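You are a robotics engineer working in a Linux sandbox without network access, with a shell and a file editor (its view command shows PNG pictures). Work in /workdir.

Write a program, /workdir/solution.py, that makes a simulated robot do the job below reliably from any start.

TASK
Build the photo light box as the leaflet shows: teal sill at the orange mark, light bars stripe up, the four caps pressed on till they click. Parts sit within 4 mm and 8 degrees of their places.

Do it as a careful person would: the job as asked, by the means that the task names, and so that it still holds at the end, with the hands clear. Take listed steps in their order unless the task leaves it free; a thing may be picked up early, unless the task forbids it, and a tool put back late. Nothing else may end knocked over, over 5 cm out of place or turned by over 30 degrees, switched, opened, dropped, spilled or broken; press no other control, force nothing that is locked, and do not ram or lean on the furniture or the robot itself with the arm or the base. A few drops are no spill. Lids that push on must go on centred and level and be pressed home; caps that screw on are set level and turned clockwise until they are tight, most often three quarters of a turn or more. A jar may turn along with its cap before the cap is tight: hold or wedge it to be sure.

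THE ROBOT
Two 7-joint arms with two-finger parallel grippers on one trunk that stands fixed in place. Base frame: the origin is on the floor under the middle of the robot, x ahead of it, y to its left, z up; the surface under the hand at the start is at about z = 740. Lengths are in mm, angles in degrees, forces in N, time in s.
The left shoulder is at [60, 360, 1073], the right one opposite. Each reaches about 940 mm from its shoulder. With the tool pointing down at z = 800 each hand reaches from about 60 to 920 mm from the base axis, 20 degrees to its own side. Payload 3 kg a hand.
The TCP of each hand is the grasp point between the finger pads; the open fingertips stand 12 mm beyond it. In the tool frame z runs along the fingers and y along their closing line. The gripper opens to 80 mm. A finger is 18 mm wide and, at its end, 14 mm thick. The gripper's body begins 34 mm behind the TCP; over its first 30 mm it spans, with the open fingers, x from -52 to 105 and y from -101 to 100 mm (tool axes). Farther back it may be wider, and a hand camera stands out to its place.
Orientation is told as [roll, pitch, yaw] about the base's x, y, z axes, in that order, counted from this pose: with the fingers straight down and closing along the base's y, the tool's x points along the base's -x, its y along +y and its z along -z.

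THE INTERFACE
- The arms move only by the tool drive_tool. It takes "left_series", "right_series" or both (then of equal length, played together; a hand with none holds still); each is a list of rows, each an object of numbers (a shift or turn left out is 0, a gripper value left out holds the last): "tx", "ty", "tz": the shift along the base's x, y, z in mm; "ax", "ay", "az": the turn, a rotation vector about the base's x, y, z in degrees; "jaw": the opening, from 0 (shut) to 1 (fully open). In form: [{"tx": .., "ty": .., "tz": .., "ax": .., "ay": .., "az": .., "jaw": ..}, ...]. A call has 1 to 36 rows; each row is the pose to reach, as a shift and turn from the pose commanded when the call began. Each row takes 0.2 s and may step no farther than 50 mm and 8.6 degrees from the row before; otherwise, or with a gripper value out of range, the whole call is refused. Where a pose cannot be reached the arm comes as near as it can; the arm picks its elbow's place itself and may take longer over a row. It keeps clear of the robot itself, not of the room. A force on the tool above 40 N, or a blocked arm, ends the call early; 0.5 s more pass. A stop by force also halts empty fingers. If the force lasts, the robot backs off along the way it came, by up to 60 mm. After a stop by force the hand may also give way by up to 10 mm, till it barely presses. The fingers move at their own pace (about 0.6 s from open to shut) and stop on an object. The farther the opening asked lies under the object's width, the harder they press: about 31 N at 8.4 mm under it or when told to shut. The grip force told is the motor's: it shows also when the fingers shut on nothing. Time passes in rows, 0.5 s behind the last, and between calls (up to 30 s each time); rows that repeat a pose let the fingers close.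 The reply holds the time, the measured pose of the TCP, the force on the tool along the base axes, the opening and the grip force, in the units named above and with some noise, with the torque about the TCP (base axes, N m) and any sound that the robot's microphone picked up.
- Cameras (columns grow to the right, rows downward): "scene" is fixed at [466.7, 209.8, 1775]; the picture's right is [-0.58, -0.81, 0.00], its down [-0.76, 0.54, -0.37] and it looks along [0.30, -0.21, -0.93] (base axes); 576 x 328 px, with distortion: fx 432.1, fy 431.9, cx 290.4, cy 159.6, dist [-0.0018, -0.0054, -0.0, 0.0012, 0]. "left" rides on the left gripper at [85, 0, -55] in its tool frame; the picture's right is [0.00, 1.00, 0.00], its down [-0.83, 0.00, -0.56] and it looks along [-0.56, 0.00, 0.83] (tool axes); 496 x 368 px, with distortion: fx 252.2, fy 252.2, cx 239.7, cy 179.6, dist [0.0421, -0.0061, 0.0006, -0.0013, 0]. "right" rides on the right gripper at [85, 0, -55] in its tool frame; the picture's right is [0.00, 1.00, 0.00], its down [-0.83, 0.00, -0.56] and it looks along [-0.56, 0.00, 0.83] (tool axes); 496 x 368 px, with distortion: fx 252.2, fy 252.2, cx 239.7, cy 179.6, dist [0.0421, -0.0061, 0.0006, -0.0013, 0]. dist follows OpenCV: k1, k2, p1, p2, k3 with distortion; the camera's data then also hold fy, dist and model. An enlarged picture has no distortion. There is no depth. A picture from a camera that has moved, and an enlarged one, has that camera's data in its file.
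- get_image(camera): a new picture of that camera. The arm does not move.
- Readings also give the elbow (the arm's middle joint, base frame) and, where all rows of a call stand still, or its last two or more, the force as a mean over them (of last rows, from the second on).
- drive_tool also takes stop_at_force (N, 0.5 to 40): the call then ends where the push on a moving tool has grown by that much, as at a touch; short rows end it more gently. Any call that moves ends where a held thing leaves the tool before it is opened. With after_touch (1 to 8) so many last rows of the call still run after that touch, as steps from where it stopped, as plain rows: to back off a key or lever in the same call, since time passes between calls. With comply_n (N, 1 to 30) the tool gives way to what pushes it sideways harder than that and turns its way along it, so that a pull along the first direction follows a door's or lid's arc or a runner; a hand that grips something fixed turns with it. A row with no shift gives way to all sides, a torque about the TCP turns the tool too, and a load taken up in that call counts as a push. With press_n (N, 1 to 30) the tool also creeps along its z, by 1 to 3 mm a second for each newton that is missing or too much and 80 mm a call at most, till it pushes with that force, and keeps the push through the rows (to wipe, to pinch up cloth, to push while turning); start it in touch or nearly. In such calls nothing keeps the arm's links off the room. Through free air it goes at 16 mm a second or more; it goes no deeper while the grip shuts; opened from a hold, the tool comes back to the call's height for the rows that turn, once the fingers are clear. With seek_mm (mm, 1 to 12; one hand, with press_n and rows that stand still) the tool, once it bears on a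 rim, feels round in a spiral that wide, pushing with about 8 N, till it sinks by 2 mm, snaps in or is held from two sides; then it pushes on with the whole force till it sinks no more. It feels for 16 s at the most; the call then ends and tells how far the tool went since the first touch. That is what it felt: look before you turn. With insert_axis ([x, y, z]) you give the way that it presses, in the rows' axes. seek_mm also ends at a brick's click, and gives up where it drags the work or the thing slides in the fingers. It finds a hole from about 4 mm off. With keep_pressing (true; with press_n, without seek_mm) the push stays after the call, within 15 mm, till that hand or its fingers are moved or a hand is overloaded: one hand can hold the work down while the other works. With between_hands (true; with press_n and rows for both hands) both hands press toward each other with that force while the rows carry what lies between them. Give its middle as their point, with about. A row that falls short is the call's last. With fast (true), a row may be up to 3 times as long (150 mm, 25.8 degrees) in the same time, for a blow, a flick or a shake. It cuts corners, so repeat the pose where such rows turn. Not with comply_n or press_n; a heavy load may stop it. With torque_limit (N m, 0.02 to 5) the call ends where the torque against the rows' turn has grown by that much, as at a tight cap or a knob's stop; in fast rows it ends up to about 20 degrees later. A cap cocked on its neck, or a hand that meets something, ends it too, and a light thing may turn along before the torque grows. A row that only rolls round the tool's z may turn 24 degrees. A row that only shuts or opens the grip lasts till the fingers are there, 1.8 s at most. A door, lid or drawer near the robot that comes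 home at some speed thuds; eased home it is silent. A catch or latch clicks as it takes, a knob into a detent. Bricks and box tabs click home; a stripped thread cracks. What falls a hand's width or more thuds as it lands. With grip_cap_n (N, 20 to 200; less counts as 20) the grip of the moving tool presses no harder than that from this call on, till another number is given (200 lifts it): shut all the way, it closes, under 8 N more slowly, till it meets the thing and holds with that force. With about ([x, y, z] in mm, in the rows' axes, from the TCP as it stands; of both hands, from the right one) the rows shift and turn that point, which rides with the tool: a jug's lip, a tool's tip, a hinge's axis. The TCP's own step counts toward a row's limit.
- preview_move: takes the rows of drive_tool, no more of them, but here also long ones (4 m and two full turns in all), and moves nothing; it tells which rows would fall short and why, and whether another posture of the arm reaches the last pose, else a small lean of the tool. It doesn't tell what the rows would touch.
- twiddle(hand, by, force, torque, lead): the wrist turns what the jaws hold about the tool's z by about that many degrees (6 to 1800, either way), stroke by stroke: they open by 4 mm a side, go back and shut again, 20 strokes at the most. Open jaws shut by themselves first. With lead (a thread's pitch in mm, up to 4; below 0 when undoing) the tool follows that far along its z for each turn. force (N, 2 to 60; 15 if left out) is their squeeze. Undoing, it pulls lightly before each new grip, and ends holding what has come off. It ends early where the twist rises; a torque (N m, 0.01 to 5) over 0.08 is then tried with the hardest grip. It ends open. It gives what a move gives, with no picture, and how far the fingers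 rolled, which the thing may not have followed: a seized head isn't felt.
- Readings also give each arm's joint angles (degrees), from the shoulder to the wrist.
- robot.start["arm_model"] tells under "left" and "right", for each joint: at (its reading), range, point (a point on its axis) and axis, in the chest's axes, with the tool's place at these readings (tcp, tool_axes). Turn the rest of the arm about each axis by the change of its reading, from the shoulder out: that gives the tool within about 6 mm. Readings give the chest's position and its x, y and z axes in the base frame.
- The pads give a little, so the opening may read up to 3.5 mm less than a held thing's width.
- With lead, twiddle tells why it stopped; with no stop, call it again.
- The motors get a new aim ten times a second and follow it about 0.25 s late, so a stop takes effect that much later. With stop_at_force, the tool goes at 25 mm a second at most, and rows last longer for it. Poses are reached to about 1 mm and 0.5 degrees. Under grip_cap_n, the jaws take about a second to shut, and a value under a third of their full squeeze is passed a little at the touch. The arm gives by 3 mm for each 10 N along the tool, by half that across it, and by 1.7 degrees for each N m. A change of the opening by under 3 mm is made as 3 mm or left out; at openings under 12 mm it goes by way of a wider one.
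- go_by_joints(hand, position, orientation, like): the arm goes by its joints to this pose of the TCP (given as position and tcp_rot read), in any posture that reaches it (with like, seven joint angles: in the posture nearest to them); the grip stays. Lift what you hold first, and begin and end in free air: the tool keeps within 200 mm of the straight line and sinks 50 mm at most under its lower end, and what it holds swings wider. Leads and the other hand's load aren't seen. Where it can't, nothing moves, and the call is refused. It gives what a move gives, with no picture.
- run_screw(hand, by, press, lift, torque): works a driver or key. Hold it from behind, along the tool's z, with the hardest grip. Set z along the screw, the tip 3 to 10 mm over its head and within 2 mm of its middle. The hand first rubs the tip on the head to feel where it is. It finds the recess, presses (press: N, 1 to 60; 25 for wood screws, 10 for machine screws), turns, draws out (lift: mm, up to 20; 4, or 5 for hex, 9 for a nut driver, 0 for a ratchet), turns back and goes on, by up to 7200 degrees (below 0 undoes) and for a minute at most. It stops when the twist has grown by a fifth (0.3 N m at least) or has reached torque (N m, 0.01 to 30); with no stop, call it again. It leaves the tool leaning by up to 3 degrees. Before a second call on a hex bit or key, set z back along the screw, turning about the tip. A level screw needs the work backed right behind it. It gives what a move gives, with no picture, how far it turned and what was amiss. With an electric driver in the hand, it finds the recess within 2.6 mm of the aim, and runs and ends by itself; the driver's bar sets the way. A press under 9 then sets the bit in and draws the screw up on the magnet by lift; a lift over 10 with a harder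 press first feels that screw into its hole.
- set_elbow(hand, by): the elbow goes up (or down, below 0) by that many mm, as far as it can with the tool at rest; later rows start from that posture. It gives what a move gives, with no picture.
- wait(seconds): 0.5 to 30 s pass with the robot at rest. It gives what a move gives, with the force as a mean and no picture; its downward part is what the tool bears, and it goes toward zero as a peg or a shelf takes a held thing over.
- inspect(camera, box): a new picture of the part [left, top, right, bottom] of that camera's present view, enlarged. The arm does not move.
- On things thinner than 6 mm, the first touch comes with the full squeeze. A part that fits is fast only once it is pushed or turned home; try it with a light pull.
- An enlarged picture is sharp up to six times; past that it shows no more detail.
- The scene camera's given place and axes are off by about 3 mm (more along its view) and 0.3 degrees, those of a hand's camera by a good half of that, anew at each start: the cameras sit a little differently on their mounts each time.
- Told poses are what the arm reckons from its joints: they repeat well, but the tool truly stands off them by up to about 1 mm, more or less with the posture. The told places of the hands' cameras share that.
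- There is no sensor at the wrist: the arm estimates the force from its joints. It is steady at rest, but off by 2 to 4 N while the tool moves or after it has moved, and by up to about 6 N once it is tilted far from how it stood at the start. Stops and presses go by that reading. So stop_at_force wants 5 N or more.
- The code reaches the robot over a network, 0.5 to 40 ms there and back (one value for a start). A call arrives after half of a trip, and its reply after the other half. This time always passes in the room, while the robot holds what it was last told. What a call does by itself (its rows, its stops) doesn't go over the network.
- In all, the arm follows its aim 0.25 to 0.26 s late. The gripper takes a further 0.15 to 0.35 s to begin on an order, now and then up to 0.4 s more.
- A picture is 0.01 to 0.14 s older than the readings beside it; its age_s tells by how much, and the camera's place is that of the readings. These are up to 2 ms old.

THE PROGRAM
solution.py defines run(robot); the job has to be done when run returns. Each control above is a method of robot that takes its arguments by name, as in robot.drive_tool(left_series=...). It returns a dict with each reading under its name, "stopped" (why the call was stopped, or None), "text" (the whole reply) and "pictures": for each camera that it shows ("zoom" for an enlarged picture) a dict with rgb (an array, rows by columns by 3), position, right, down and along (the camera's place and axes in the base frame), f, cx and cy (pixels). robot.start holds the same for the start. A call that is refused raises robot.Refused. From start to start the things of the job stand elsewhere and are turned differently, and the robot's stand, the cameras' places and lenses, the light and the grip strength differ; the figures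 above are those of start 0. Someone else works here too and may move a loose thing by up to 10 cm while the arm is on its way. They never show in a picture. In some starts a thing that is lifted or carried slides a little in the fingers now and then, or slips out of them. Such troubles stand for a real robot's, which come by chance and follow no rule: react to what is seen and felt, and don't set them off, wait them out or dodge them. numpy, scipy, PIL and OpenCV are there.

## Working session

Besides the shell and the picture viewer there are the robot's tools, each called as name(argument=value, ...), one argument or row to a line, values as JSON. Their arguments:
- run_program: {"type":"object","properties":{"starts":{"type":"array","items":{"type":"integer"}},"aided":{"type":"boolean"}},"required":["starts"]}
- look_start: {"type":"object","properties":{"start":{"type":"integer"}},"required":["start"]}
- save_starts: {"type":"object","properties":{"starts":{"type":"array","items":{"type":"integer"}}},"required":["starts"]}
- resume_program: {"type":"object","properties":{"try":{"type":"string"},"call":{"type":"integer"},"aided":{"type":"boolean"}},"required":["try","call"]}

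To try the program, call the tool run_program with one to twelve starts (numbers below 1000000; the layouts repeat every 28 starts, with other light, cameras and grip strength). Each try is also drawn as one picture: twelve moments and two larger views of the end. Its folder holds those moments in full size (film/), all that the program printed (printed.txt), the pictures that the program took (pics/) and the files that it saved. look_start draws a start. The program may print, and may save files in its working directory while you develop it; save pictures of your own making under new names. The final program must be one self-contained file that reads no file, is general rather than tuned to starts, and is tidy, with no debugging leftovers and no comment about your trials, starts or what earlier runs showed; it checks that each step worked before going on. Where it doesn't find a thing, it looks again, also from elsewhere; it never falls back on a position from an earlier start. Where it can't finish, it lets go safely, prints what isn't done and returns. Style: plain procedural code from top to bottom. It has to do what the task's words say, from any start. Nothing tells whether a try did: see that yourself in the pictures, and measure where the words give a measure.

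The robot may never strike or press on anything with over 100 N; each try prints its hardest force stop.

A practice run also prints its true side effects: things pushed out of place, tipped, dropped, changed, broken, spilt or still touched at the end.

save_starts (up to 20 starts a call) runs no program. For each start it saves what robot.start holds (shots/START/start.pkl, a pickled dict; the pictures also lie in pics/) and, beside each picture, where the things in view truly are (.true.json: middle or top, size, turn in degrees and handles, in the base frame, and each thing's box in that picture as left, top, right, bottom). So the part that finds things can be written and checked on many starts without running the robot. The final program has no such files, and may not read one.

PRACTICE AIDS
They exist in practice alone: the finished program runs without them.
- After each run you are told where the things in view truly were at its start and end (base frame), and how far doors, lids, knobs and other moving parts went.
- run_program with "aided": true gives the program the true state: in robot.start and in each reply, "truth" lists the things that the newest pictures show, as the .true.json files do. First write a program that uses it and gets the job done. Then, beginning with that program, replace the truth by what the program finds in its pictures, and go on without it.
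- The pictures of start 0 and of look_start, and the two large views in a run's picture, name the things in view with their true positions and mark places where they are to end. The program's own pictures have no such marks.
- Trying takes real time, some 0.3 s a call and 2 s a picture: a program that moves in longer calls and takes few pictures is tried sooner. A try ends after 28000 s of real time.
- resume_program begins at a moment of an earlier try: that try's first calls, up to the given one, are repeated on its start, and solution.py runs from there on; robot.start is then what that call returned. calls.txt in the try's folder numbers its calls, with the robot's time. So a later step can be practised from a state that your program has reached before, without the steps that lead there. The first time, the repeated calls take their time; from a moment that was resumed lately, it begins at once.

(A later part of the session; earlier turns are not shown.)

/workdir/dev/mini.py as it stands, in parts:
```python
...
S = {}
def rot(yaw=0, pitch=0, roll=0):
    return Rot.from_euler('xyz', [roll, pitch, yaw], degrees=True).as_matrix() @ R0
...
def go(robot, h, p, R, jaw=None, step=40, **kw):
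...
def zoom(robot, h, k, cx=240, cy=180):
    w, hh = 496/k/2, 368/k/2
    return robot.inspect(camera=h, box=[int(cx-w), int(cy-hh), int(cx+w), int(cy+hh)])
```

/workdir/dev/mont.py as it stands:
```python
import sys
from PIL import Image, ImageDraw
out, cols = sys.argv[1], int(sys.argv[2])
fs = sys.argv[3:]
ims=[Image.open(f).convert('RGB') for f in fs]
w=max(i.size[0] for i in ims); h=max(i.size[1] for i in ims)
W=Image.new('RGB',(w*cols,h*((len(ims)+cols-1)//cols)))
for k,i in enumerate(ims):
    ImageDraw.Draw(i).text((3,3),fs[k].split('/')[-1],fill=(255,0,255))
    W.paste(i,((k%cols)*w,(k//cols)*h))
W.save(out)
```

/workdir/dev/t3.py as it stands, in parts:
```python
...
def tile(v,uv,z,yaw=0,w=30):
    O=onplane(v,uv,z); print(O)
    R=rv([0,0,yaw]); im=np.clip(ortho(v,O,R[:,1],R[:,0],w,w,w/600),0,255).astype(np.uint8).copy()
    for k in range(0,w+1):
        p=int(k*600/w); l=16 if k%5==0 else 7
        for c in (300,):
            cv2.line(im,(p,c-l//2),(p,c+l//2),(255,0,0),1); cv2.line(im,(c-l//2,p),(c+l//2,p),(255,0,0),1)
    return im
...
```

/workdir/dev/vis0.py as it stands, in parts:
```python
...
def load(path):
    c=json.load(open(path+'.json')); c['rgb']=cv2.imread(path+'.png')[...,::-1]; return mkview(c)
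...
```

View /workdir/m.png

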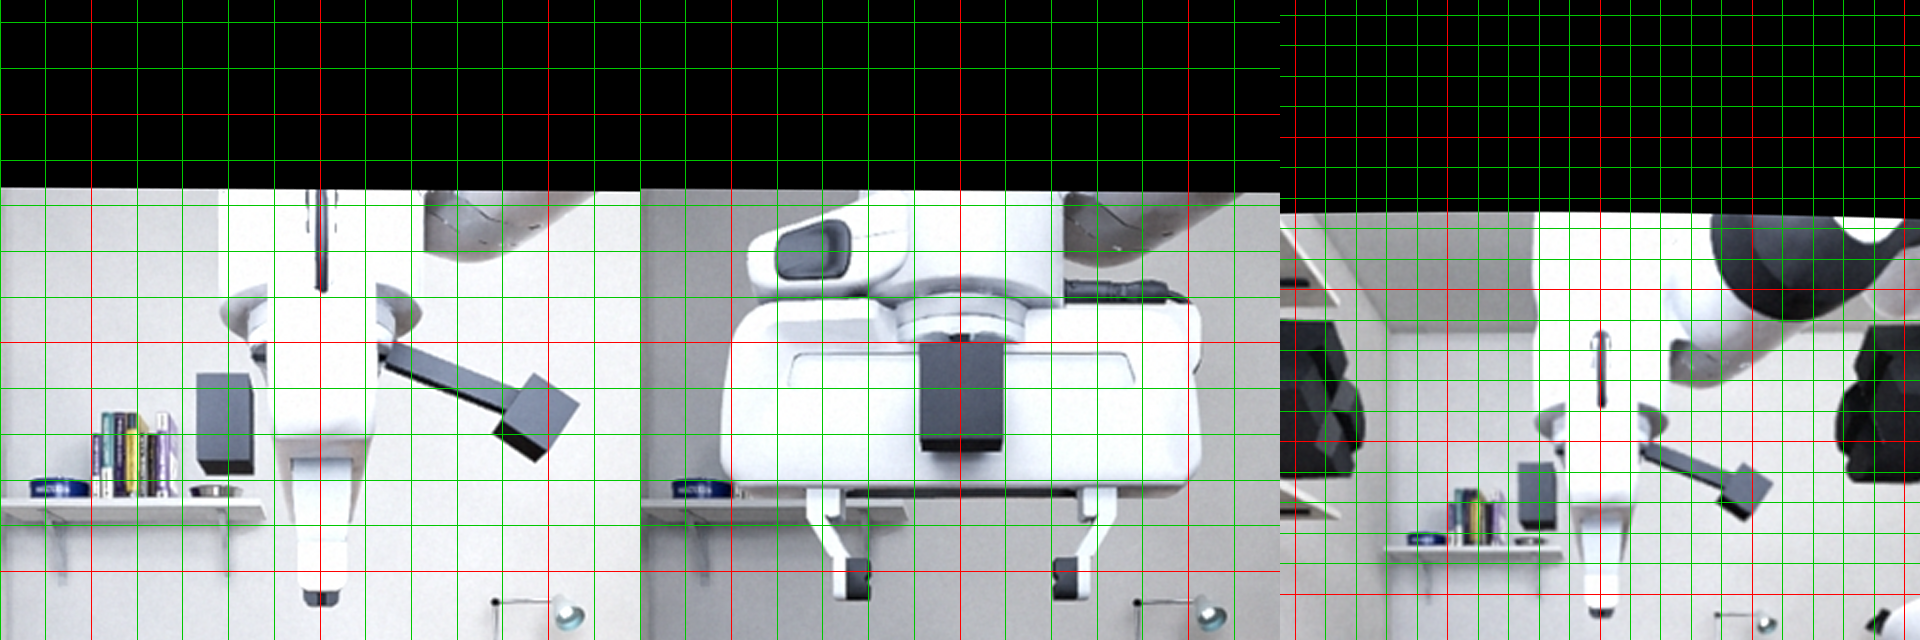

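View /workdir/m1.png

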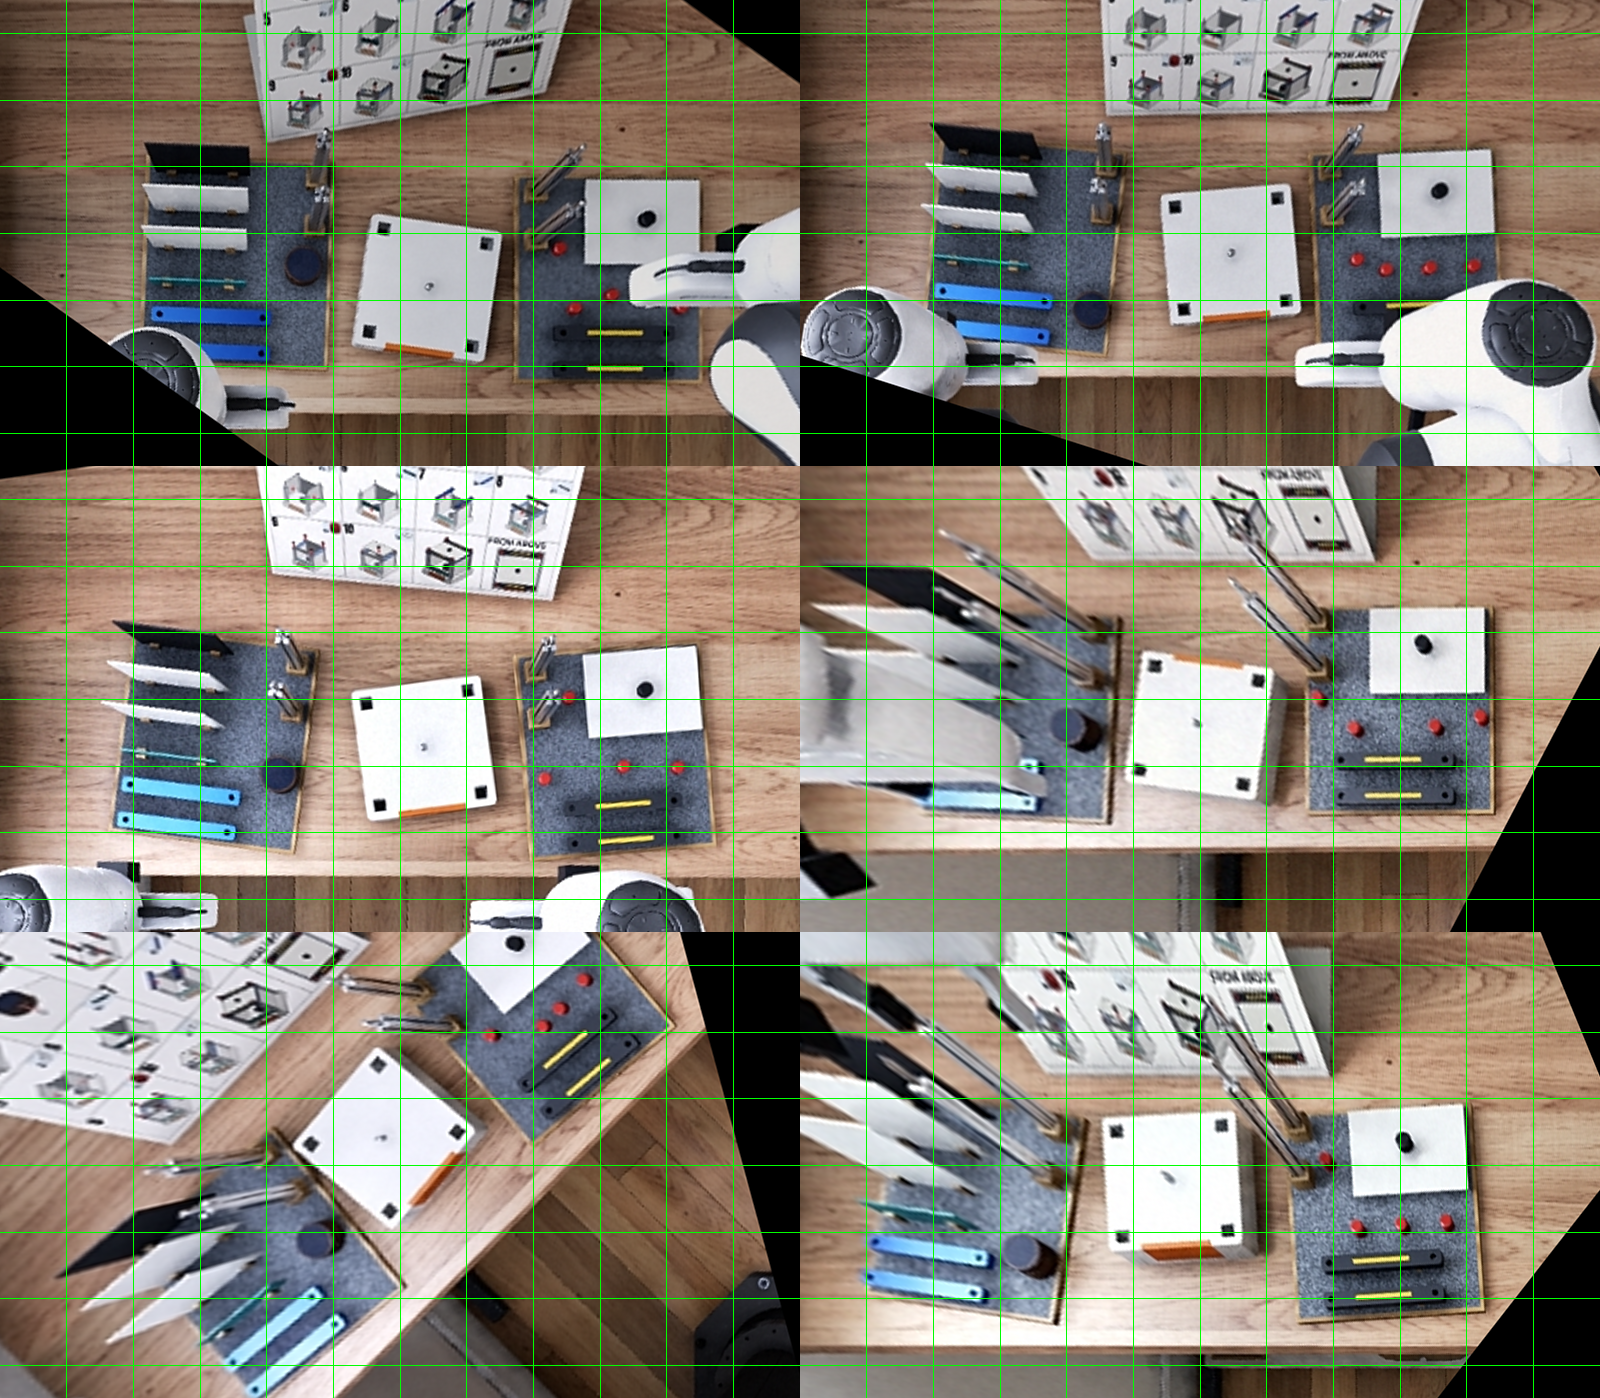

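```bash
mkdir -p /workdir/src; cd /workdir; cat > src/a_geom.py <<'EOF'
import cv2
import numpy as np
from scipy.spatial.transform import Rotation

# ---------------------------------------------------------------- poses and solids
# A pose is a 4 x 4 matrix. A solid is (pose of its middle, half sizes, whether it is round).

UP = np.array([0.0, 0.0, 1.0])


def pose(place=(0, 0, 0), turn=(0, 0, 0)):
    T = np.eye(4)
    T[:3, :3] = cv2.Rodrigues(np.radians(np.array(turn, float)))[0]
    T[:3, 3] = place
    return T


def flat(place, yaw=0.0):
    return pose(place, (0, 0, yaw))


def raised(T, height):
    return pose(height * UP) @ T


def inv(T):
    return np.linalg.inv(T)


def put(T, points):
    return np.asarray(points, float) @ T[:3, :3].T + T[:3, 3]


def turn_of(T):
    return Rotation.from_matrix(T[:3, :3]).as_rotvec(degrees=True)


def yaw_of(T):
    return np.degrees(np.arctan2(T[1, 0], T[0, 0]))


def norm(v):
    return np.linalg.norm(v, axis=-1)


def wrap(angle):
    return (angle + 180) % 360 - 180


def block(x, y, z):
    """A box from its three ranges; a single number stands for a range about zero."""
    ends = np.array([(-r, r) if np.isscalar(r) else sorted(r) for r in (x, y, z)], float)
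    return pose(ends.mean(1)), (ends[:, 1] - ends[:, 0]) / 2, False


def drum(radius, z):
    return block(radius, radius, z)[:2] + (True,)


def moved(T, solids):
    return [(T @ at, half, is_round) for at, half, is_round in solids]


def distance(points, solid):
    at, half, is_round = solid
    q = np.abs((points - at[:3, 3]) @ at[:3, :3])
    if is_round:
        q = np.stack([norm(q[..., :2]) - half[0], q[..., 2] - half[2]], -1)
    else:
        q = q - half
    return norm(np.maximum(q, 0)) + np.minimum(q.max(-1), 0)


def hidden(eye, points, solids, grow):
    """Which of the points lie behind one of the solids, grown by that much."""
    out = np.zeros(len(points), bool)
    for at, half, is_round in solids:
        start = (eye - at[:3, 3]) @ at[:3, :3]
        way = (points - eye) @ at[:3, :3] + 1e-9
        ends = np.stack([(-half - grow - start) / way, (half + grow - start) / way])
        enter, leave = ends.min(0).max(1), ends.max(0).min(1)
        if is_round:
            a, b = (way[:, :2] ** 2).sum(1), way[:, :2] @ start[:2]
            root = np.sqrt(np.maximum(b * b - a * (start[:2] @ start[:2] - (half[0] + grow) ** 2), 0))
            enter, leave = np.maximum(enter, (-b - root) / a), np.minimum(leave, (-b + root) / a)
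        out |= np.maximum(enter, 0) < np.minimum(leave, 1)
    return out


EOF
cat > src/c_fit.py <<'EOF'
# ---------------------------------------------------------------- fitting edges to pictures

def project(view, points):
    q = (np.asarray(points, float) - view["eye"][:3, 3]) @ view["eye"][:3, :3]
    depth = np.maximum(q[..., 2], 1e-3)
    x, y = np.clip(q[..., 0] / depth, -3, 3), np.clip(q[..., 1] / depth, -3, 3)
    if view["dist"] is not None:
        k1, k2, p1, p2, k3 = view["dist"]
        r = np.minimum(x * x + y * y, 2)
        s = 1 + r * (k1 + r * (k2 + r * k3))
        x, y = x * s + 2 * p1 * x * y + p2 * (r + 2 * x * x), y * s + p1 * (r + 2 * y * y) + 2 * p2 * x * y
    return np.stack([x * view["f"] + view["cx"], y * view["f"] + view["cy"]], -1)


def inside(view, pixels, border):
    size = np.array(view["image"].shape[1::-1])
    return ((pixels > border) & (pixels < size - 1 - border)).all(-1)


def sample(image, pixels):
    pixels = pixels.astype(np.float32)
    return cv2.remap(image, pixels[..., 0], pixels[..., 1], cv2.INTER_LINEAR, borderMode=cv2.BORDER_REPLICATE)


def slopes(view, blur):
    """The picture's colour gradients along its rows and columns at that scale."""
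    blur = round(float(np.clip(blur, 0.7, 5)) * 2 + 0.01) / 2
    if blur not in view:
        image = cv2.GaussianBlur(view["image"], (0, 0), blur)
        view[blur] = [cv2.Sobel(image, cv2.CV_32F, a, 1 - a, ksize=1) * (blur + 0.5) for a in (1, 0)]
    return view[blur]


def edge_strength(view, blur, pixels, across):
    """The step in colour at these pixels, taken across each point's edge."""
    gx, gy = slopes(view, blur)
    return norm(sample(gx, pixels) * across[:, None, None, 0] + sample(gy, pixels) * across[:, None, None, 1])


def edge_points(view, outline, T, cover):
    """The visible points of an outline: their pixels, normals and motion with the pose."""
    eye = view["eye"][:3, 3]
    rows, own = outline(put(inv(T), eye))
    world = put(T, rows[:, :3])
    pixels = project(view, world)
    keep = inside(view, pixels, 4)
    keep[keep] = ~(hidden(eye, world[keep], moved(T, own), -0.2) | hidden(eye, world[keep], cover, 0.8))
    rows, pixels = rows[keep], pixels[keep]
    along = project(view, put(T, rows[:, :3] + 0.01 * rows[:, 3:])) - pixels
    along /= np.maximum(norm(along), 1e-9)[:, None]
    motion = np.stack([project(view, put(T @ pose(d[:3], d[3:]), rows[:, :3])) - pixels
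                       for d in 0.01 * np.eye(6)], -1) * 100
    scale = view["f"] / np.median(norm(world[keep] - eye)) if keep.any() else 1.0
    return dict(view=view, pixels=pixels, along=along, across=along[:, ::-1] * (-1, 1), motion=motion, scale=scale)


def nearest_edges(points, reach):
    """For each point, how far across its edge the picture's edge lies, and how clear that is."""
    reach = max(reach * points["scale"], 2.0)
    steps = np.arange(-np.ceil(reach) - 1, np.ceil(reach) + 1.1, 0.5)
    line = points["pixels"][:, None] + steps[None, :, None] * points["across"][:, None]
    stride = max(0.4 * points["scale"], 1.0) * points["along"][:, None]
    strength = sum(edge_strength(points["view"], 0.12 * points["scale"], line + k * stride, points["across"])
                   for k in (-1, 0, 1)) / 3
    before, middle, after = strength[:, :-2], strength[:, 1:-1], strength[:, 2:]
    merit = np.sqrt(middle) * ((middle >= before) & (middle > after)) / (1 + (steps[1:-1] / reach) ** 2)
    pick = np.arange(len(merit)), merit.argmax(1)
    bend = np.minimum(before[pick] - 2 * middle[pick] + after[pick], -1e-6)
    offset = steps[1:-1][pick[1]] + 0.25 * np.clip((before[pick] - after[pick]) / bend, -1, 1)
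    return offset, np.clip((middle[pick] - 6) / 24, 0, 1) * (merit[pick] > 0)


def refine(views, outline, guess, spread, cover, change, reaches):
    """Improves a change of pose by robust least squares; also gives the share of edges that agree."""
    support = weight = 0.0
    for reach in reaches:
        normal = np.diag(1 / np.maximum(spread, 1e-4) ** 2)
        pull = -normal @ change
        support = weight = count = 0.0
        for view in views:
            points = edge_points(view, outline, guess @ pose(change[:3], change[3:]), cover)
            if not len(points["pixels"]):
                continue
            offset, clear = nearest_edges(points, reach)
            slope = np.einsum("ni,nij->nj", points["across"], points["motion"])
            noise = max(0.5, 0.12 * points["scale"])
            w = clear / (1 + (offset / max(noise, 0.35 * reach * points["scale"])) ** 2) / (2.5 * noise) ** 2
            normal += slope.T @ (slope * w[:, None])
            pull += slope.T @ (offset * w)
            weight += (clear * np.exp(-0.5 * (offset / (1.8 * noise)) ** 2)).sum()
            count += len(offset)
        change = change + np.linalg.solve(normal, pull)
        support = weight / max(count, 12)
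    return change, support, np.sqrt(np.diag(np.linalg.inv(normal)))


def fit(views, outline, guess, spread, cover=(), search=None):
    """The pose near a guess at which an outline matches the pictures best.

    spread: how far the guess may be off (mm and degrees, in its own axes); search: the same for a wider,
    coarse search that comes first. Gives the pose, the share of edges that agree and the doubt left.
    """
    spread = np.array(spread, float)
    starts = [np.zeros(6)]
    if search is not None:
        search = np.array(search, float)
        sets = [p for p in (edge_points(v, outline, guess, cover) for v in views) if len(p["pixels"])]
        random = np.random.default_rng(0)
        tries, size = random.uniform(-1, 1, (3000, 6)) * search, search / 8
        for blur in (0.7, 0.4, 0.25):
            score = np.zeros(len(tries))
            for p in sets:
                some = slice(None, None, len(p["pixels"]) // 120 + 1)
                pixels = p["pixels"][some, None] + np.einsum("nij,kj->nki", p["motion"][some], tries)
                strength = edge_strength(p["view"], blur * p["scale"], pixels, p["across"][some])
                score += (strength / (strength + 40)).sum(0) * some.step
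            starts = []
            for candidate in tries[np.argsort(-score)[:400]]:
                if len(starts) < 5 and all((np.abs(candidate - s) > search / 6).any() for s in starts):
                    starts.append(candidate)
            tries = np.repeat(starts, 200, 0) + random.normal(size=(200 * len(starts), 6)) * size
            size = size / 2.5
        starts = starts[:3]
        spread = np.maximum(spread, search)
    results = [refine(views, outline, guess, spread, cover, s, (1.2, 0.8, 0.6)) for s in starts]
    change = max(results, key=lambda r: r[1])[0]
    change, support, doubt = refine(views, outline, guess, spread, cover, change, (0.5, 0.4, 0.4))
    return guess @ pose(change[:3], change[3:]), support, doubt


EOF
cat dev/mini.py > solution.py; cat >> solution.py <<'EOF'
def rel(robot,h,d,n=1,hold=0,**kw):
    rows=[dict(zip(('tx','ty','tz'),map(float,np.array(d)*(i+1)/n))) for i in range(n)]
    rows+= [rows[-1]]*hold
    S['r']=r=robot.drive_tool(**{h+'_series':rows},**kw); return r
def run(robot):
    S['r'] = robot.start
    log=[]
    def snap(h,X,k,tag):
        S['r']=robot.wait(seconds=0.5)
        p,R=pose(h); q=R.T@(np.array(X)-p)-[85,0,-55]; a=np.radians(34)
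        z=-np.sin(a)*q[0]+np.cos(a)*q[2]; u=239.7+252.2*q[1]/z; v=179.6+252.2*(-np.cos(a)*q[0]-np.sin(a)*q[2])/z
        u=np.clip(u,248/k,496-248/k); v=np.clip(v,184/k,368-184/k)
        c = zoom(robot,h,k,u,v)['pictures']['zoom']
        log.append(dict(tag=tag,h=h,cam=c,read={a:b for a,b in S['r'].items() if a not in('pictures','truth')}))
    def cal(h,yaws):
        for yaw,p in yaws:
            go(robot,h,p,rot(yaw)); snap(h,[710,-37,770],1.2,'base')
        p,R=pose(h)
        for s in (-1,1): snap(h,p+R@[0,47*s,0],4,'finger')
    go(robot,'right',[500,-450,1080],rot())
    h='left'
    cal(h,[(-90,[690,-50,950]),(-180,[690,-30,950]),(-90,[690,-50,1020]),(0,[670,-30,950])])
    go(robot,h,[650,100,1000],rot())
    for yaw in (0,-90):
        for X,p,k,tag in [([802,126,885],[780,126,950],5,'post'),([743,143,765],[720,143,950],4,'plinth'),([718,296,765],[700,296,920],1.8,'sill'),([770,295,820],[740,296,950],1.3,'panel'),([669,277,764],[650,277,900],1.4,'rail')]:
            go(robot,h,[p[0],p[1],960],rot(yaw)); go(robot,h,p,rot(yaw)); snap(h,X,k,tag)
    go(robot,h,[650,200,1000],rot())
    print(robot.preview_move(left_series=[dict(tx=100),dict(tx=300),dict(tx=0,az=170)])['text'])
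    print({k:v for k,v in robot.preview_move(left_series=[dict(tx=10)]).items() if k not in ('truth',)})
    go(robot,h,[740,40,900],rot(0,-20))
    def tip():
        p,R=pose(h); return p+R@R1.T@[0,0,-130]
    R1=pose(h)[1]
    t0=tip(); cmd=np.zeros(3)
    for d in [(0,0,-3),(0.3,0,0),(0.3,0,0),(0.3,0,0),(-0.3,0,0),(-0.3,0,0),(-0.3,0,0),(0,0.3,0),(0,0.3,0),(0,-0.6,0),(0.5,0,-1),(-0.5,0,-1),(0,0.5,-1),(0,-0.5,-1),(0,0,-3),(0,0,-3),(0,0,-10),(0,0,10),(0,0,-10)]:
        rel(robot,h,d,hold=1); cmd+=d; a=tip()-t0-cmd
        S['r']=robot.wait(seconds=0.5)
        print(d,np.round(a,2),np.round(tip()-t0-cmd,2),S['r'][h+'_force'])
    go(robot,h,[650,100,1000],rot()); go(robot,h,[500,450,1080],rot())
    h='right'
    go(robot,h,[600,-100,1000],rot())
    cal(h,[(90,[690,-20,950]),(180,[690,-30,950]),(90,[690,-20,1020]),(0,[670,-30,950])])
    for yaw in (0,90):
        for X,p,k,tag in [([812,-355,760],[780,-355,950],1.5,'roof'),([812,-355,770],[780,-355,880],5,'knob'),([647,-310,765],[640,-310,900],1.4,'bar'),([772,-233,755],[750,-260,950],6,'cap')]:
            go(robot,h,[p[0],p[1],960],rot(yaw)); go(robot,h,p,rot(yaw)); snap(h,X,k,tag)
    pickle.dump(log,open('log.pkl','wb'))
    print(open('/workdir/dev/mont.py').read()[:10])
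EOF
sed -i "s/^    print('go', h.*$/    if np.linalg.norm(np.array(r[h+'_position'])-p)>3: print('short',h,p,r[h+'_position'],r['stopped'])/" solution.py
```

```text
(no output)
```

run_program(
  starts=[0],
)

```text
start 0: the program ran to its end; ended at 148 s after 151 calls; force stops 0; side effects: none; picture: runs/005_start0/film.png
truly, at the start (base frame, mm): light box base middle [710.0, -37.0, 762.0], turned -98.0 degrees; show plinth middle [743.0, 143.0, 759.0], turned 163.0 degrees; grooved post middle [872.0, 124.0, 827.0], turned -92.0 degrees; grooved post middle [855.0, -198.0, 827.0], turned -90.0 degrees; grooved post middle [802.0, 126.0, 827.0], turned -92.0 degrees; grooved post middle [785.0, -198.0, 827.0], turned -90.0 degrees; backdrop panel middle [880.0, 291.0, 800.0], turned -92.0 degrees; diffuser panel middle [825.0, 293.0, 800.0], turned -92.0 degrees; diffuser panel middle [770.0, 295.0, 800.0], turned -92.0 degrees; front sill middle [718.0, 296.0, 762.0], turned -92.0 degrees; side rail middle [669.0, 277.0, 760.0], turned -92.0 degrees; light bar middle [647.0, -310.0, 761.0], turned -90.0 degrees; side rail middle [617.0, 279.0, 760.0], turned -92.0 degrees; light bar middle [595.0, -310.0, 761.0], turned -90.0 degrees; diffuser roof middle [812.0, -355.0, 761.0], turned -90.0 degrees; corner cap middle [772.0, -233.0, 755.0], turned -12.0 degrees
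truly, at the end (base frame, mm): light box base middle [710.0, -37.0, 762.0], turned -98.0 degrees; show plinth middle [743.0, 143.0, 759.0], turned 163.0 degrees; grooved post middle [872.0, 124.0, 827.0], turned -92.0 degrees; grooved post middle [855.0, -198.0, 827.0], turned -90.0 degrees; grooved post middle [802.0, 126.0, 827.0], turned -92.0 degrees; grooved post middle [785.0, -198.0, 827.0], turned -90.0 degrees; backdrop panel middle [880.0, 291.0, 800.0], turned -92.0 degrees; diffuser panel middle [825.0, 293.0, 800.0], turned -92.0 degrees; diffuser panel middle [770.0, 295.0, 800.0], turned -92.0 degrees; front sill middle [718.0, 296.0, 762.0], turned -92.0 degrees; side rail middle [669.0, 277.0, 760.0], turned -92.0 degrees; light bar middle [647.0, -310.0, 761.0], turned -90.0 degrees; side rail middle [617.0, 279.0, 760.0], turned -92.0 degrees; light bar middle [595.0, -310.0, 761.0], turned -90.0 degrees; diffuser roof middle [812.0, -355.0, 761.0], turned -90.0 degrees; corner cap middle [772.0, -233.0, 755.0], turned -12.0 degrees
left hand would fall short: row 2, 3 (row 2: the arm is stretched; short by 113.0 mm and 0.0 degrees; another posture of the arm reaches the last pose)
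{'stopped': None, 'text': 'every row is in reach', 'every row is in reach': '', 'pictures': {}}
(0, 0, -3) [ 0.13 -0.21 -1.2 ] [ 0.13 -0.21 -1.  ] [0.8, 1.4, 2.0]
(0.3, 0, 0) [-0.17 -0.21 -1.1 ] [-0.17 -0.21 -1.1 ] [0.9, 1.5, 2.0]
(0.3, 0, 0) [-0.47 -0.31 -1.1 ] [-0.47 -0.21 -1.1 ] [0.9, 1.5, 2.0]
(0.3, 0, 0) [ 0.03 -0.61 -0.9 ] [ 0.03 -0.61 -0.8 ] [0.7, 0.8, 1.5]
(-0.3, 0, 0) [ 0.33 -0.61 -0.9 ] [ 0.33 -0.61 -0.9 ] [0.8, 0.8, 1.4]
(-0.3, 0, 0) [ 0.05 -0.21 -0.9 ] [-0.27 -0.21 -1.  ] [0.0, 1.2, 1.0]
(-0.3, 0, 0) [ 0.03 -0.21 -1.  ] [ 0.03 -0.21 -1.  ] [0.0, 1.2, 1.0]
(0, 0.3, 0) [ 0.03 -0.51 -1.  ] [ 0.03 -0.51 -1.  ] [0.1, 1.1, 1.0]
(0, 0.3, 0) [ 0.03 -0.81 -1.  ] [ 0.03 -0.81 -1.  ] [0.0, 1.2, 1.1]
(0, -0.6, 0) [ 0.03 -0.21 -1.  ] [ 0.03 -0.21 -1.  ] [0.0, 1.2, 1.0]
(0.5, 0, -1) [-0.47 -0.31 -1.1 ] [-0.47 -0.31 -1.1 ] [1.0, -0.1, 0.9]
(-0.5, 0, -1) [ 0.03 -0.21 -1.2 ] [ 0.03 -0.21 -1.1 ] [1.6, -0.5, 1.2]
(0, 0.5, -1) [-0.07 -0.71 -1.1 ] [-0.17 -0.71 -1.  ] [-0.3, -1.2, 1.5]
(0, -0.5, -1) [ 0.13 -0.01 -1.  ] [ 0.13 -0.01 -1.  ] [-0.4, -1.7, 1.2]
(0, 0, -3) [ 0.45 -0.41 -1.  ] [ 0.13 -0.41 -1.  ] [0.3, -1.5, 1.9]
(0, 0, -3) [ 0.25 -0.41 -0.3 ] [ 0.03 -0.41 -0.3 ] [0.2, 0.6, 2.7]
(0, 0, -10) [ 0.33 -0.   -1.  ] [ 0.33 -0.21 -0.9 ] [0.0, 0.0, 0.6]
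(0, 0, 10) [ 0.45 -0.31 -0.8 ] [ 0.23 -0.31 -1.  ] [-0.1, 0.5, -0.9]
(0, 0, -10) [-0.17 -0.2  -1.  ] [-0.07 -0.21 -1.1 ] [0.2, -0.6, 1.4]
import sys
```

```bash
cd /workdir; cat > dev/shape.py <<'EOF'
import sys, pickle
exec(open('src/a_geom.py').read()); exec(open('src/c_fit.py').read())
from scipy.optimize import least_squares
np.set_printoptions(precision=2, suppress=True, linewidth=160)
DOWN=pose(turn=(0,180,0))
a=np.radians(33.82)
MOUNT=np.eye(4); MOUNT[:3,:3]=np.c_[[0,1,0],[-np.cos(a),0,-np.sin(a)],[-np.sin(a),0,np.cos(a)]]; MOUNT[:3,3]=[85,0,-55]
def line(a,b,n):
    a,b=np.array(a,float),np.array(b,float); t=(np.arange(n)[:,None]+0.5)/n
    return np.c_[a+(b-a)*t, np.tile((b-a)/norm(b-a),(n,1))]
def rect(x,y,z,n,c=(0,0),trim=1):
    return np.vstack([line((c[0]-x+trim,c[1]+s*y,z),(c[0]+x-trim,c[1]+s*y,z),n) for s in(-1,1)]+[line((c[0]+s*x,c[1]-y+trim,z),(c[0]+s*x,c[1]+y-trim,z),n) for s in(-1,1)])
def ring(r,z,n,c=(0,0)):
    t=np.arange(n)*2*np.pi/n
    return np.c_[c[0]+r*np.cos(t),c[1]+r*np.sin(t),np.full(n,z),-np.sin(t),np.cos(t),np.zeros(n)]
def flanks(r,z,n,eye):
    b=np.arctan2(eye[1],eye[0]); d=np.arccos(min(r/norm(eye[:2]),1))
    return np.vstack([line((r*np.cos(t),r*np.sin(t),z[0]),(r*np.cos(t),r*np.sin(t),z[1]),n) for t in(b-d,b+d)])
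def mk(l,corr=np.zeros(6)):
    c=l['cam']; h=l['h']; Rc=Rotation.from_matrix(np.c_[c['right'],c['down'],c['along']]).as_matrix()
    tool=np.eye(4); tool[:3,:3]=Rc@MOUNT[:3,:3].T; tool[:3,3]=l['read'][h+'_position']
    return dict(image=c['rgb'].astype(np.float32),tool=tool,eye=tool@MOUNT@pose(corr[:3],corr[3:]),f=c['f'],cx=c['cx'],cy=c['cy'],dist=c.get('dist'))
def solve(items,x,reaches=(2,1.2,0.7,0.5,0.4),prior=None):
    # items(x) -> list of (view, rows, own, T)
    x=np.array(x,float); x0=x.copy()
    for reach in reaches:
        M=[]
        for v,rows,own,T in items(x):
            w=put(T,rows[:,:3]); keep=inside(v,project(v,w),4)&~hidden(v['eye'][:3,3],w,moved(T,own),-0.2)
            p=edge_points(v,lambda e:(rows[keep],[]),T,[]); o,c=nearest_edges(p,reach)
            M.append((keep,p['pixels']+o[:,None]*p['across'],p['across'],c))
        def res(x):
            r=[((project(v,put(T,rows[m[0],:3]))-m[1])*m[2]).sum(1)*np.sqrt(m[3]) for (v,rows,own,T),m in zip(items(x),M)]
            return np.concatenate(r+[(x-x0)/(np.array(prior) if prior is not None else 20)*0.5])
        x=least_squares(res,x,loss='cauchy',f_scale=0.7,diff_step=None).x
    print('  rms',round(np.median(np.abs(res(x)))*1.48,2))
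    return x
def draw(v,rows,own,T):
    im=cv2.resize(np.clip(v['image'],0,255).astype(np.uint8),None,fx=1,fy=1)
    w=put(T,rows[:,:3]); keep=~hidden(v['eye'][:3,3],w,moved(T,own),-0.2)
    for u in project(v,w[keep]):
        if abs(u).max()<2000: cv2.circle(im,(int(round(u[0]*16)),int(round(u[1]*16))),14,(0,255,0),-1,cv2.LINE_AA,4)
    return im
def sheet(ims,name,c=4):
    ims=ims+[ims[0]*0]*(-len(ims)%c)
    cv2.imwrite(name,np.vstack([np.hstack(ims[i:i+c]) for i in range(0,len(ims),c)])[...,::-1])
EOF
cat > dev/t5.py <<'EOF'
exec(open('dev/shape.py').read())
log=pickle.load(open('runs/005_start0/log.pkl','rb'))
corr={}; ims=[]
for h in ('left','right'):
    L=[l for l in log if l['h']==h and l['tag']=='base']; V=[mk(l) for l in L]
    def items(x):
        T=pose(x[:3],(x[4],x[5],0))@flat((0,0,0),x[3])
        rows=np.vstack([rect(x[12],x[12],0,4,(i*75,j*75),2) for i in(-1,1) for j in(-1,1)]+[rect(x[13],x[13],0,12,trim=10),line((-x[14],-45,0),(-x[14],45,0),8)]+[line((-93,s*x[15],0),(-88,s*x[15],0),2) for s in(-1,1)])
        return [(dict(v,eye=v['eye']@pose(x[6:9],x[9:12])),rows,[],T) for v in V]
    x=solve(items,np.r_[709,-36.5,770,-7.8,0,0,np.zeros(6),9.3,95,86,50],(4,3,2,1,0.6,0.5),prior=[9,9,0.1,9,1,1,3,3,3,1,1,1,3,3,3,3])
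    print(h,x); corr[h]=x[6:12]
    ims+=[draw(*i) for i in items(x)[:2]]
pickle.dump(corr,open('dev/corr.pkl','wb'))
def views(tag,h=None): return [mk(l,corr[l['h']]) for l in log if l['tag']==tag and h in (None,l['h'])]
for h in ('left','right'):
    V=views('finger',h)
    for v in V:
        im=np.clip(v['image'],0,255).astype(np.uint8)
        s=1 if v is V[1] else -1
        for P in [(9,40,12),(9,54,12),(9,54,-8),(9,40,-8),(-9,40,-8),(9,50,12),(9,50,-8),(-9,50,-8)]:
            u=project(v,put(v['tool'],np.array(P)*(1,s,1))); cv2.circle(im,(int(u[0]),int(u[1])),3,(255,0,0),-1)
        ims.append(im)
for tag in ('post','plinth','sill','panel','rail','roof','knob','bar','cap'):
    ims+=[np.clip(v['image'],0,255).astype(np.uint8) for v in views(tag)]
sheet(ims[:12],'m.png'); sheet(ims[12:],'m1.png')
EOF
python3 dev/t5.py
```

```text
  rms 0.2
left [708.92 -35.84 770.    -7.87  -0.01   0.13  -0.57  -0.37   4.81  -0.16   0.15   0.06   9.18  95.    87.13  49.74]
  rms 0.19
right [709.23 -36.93 770.    -8.16  -0.1    0.05   0.97  -0.27  -0.65  -0.09  -0.37   0.15   9.01  94.99  87.18  49.75]
```

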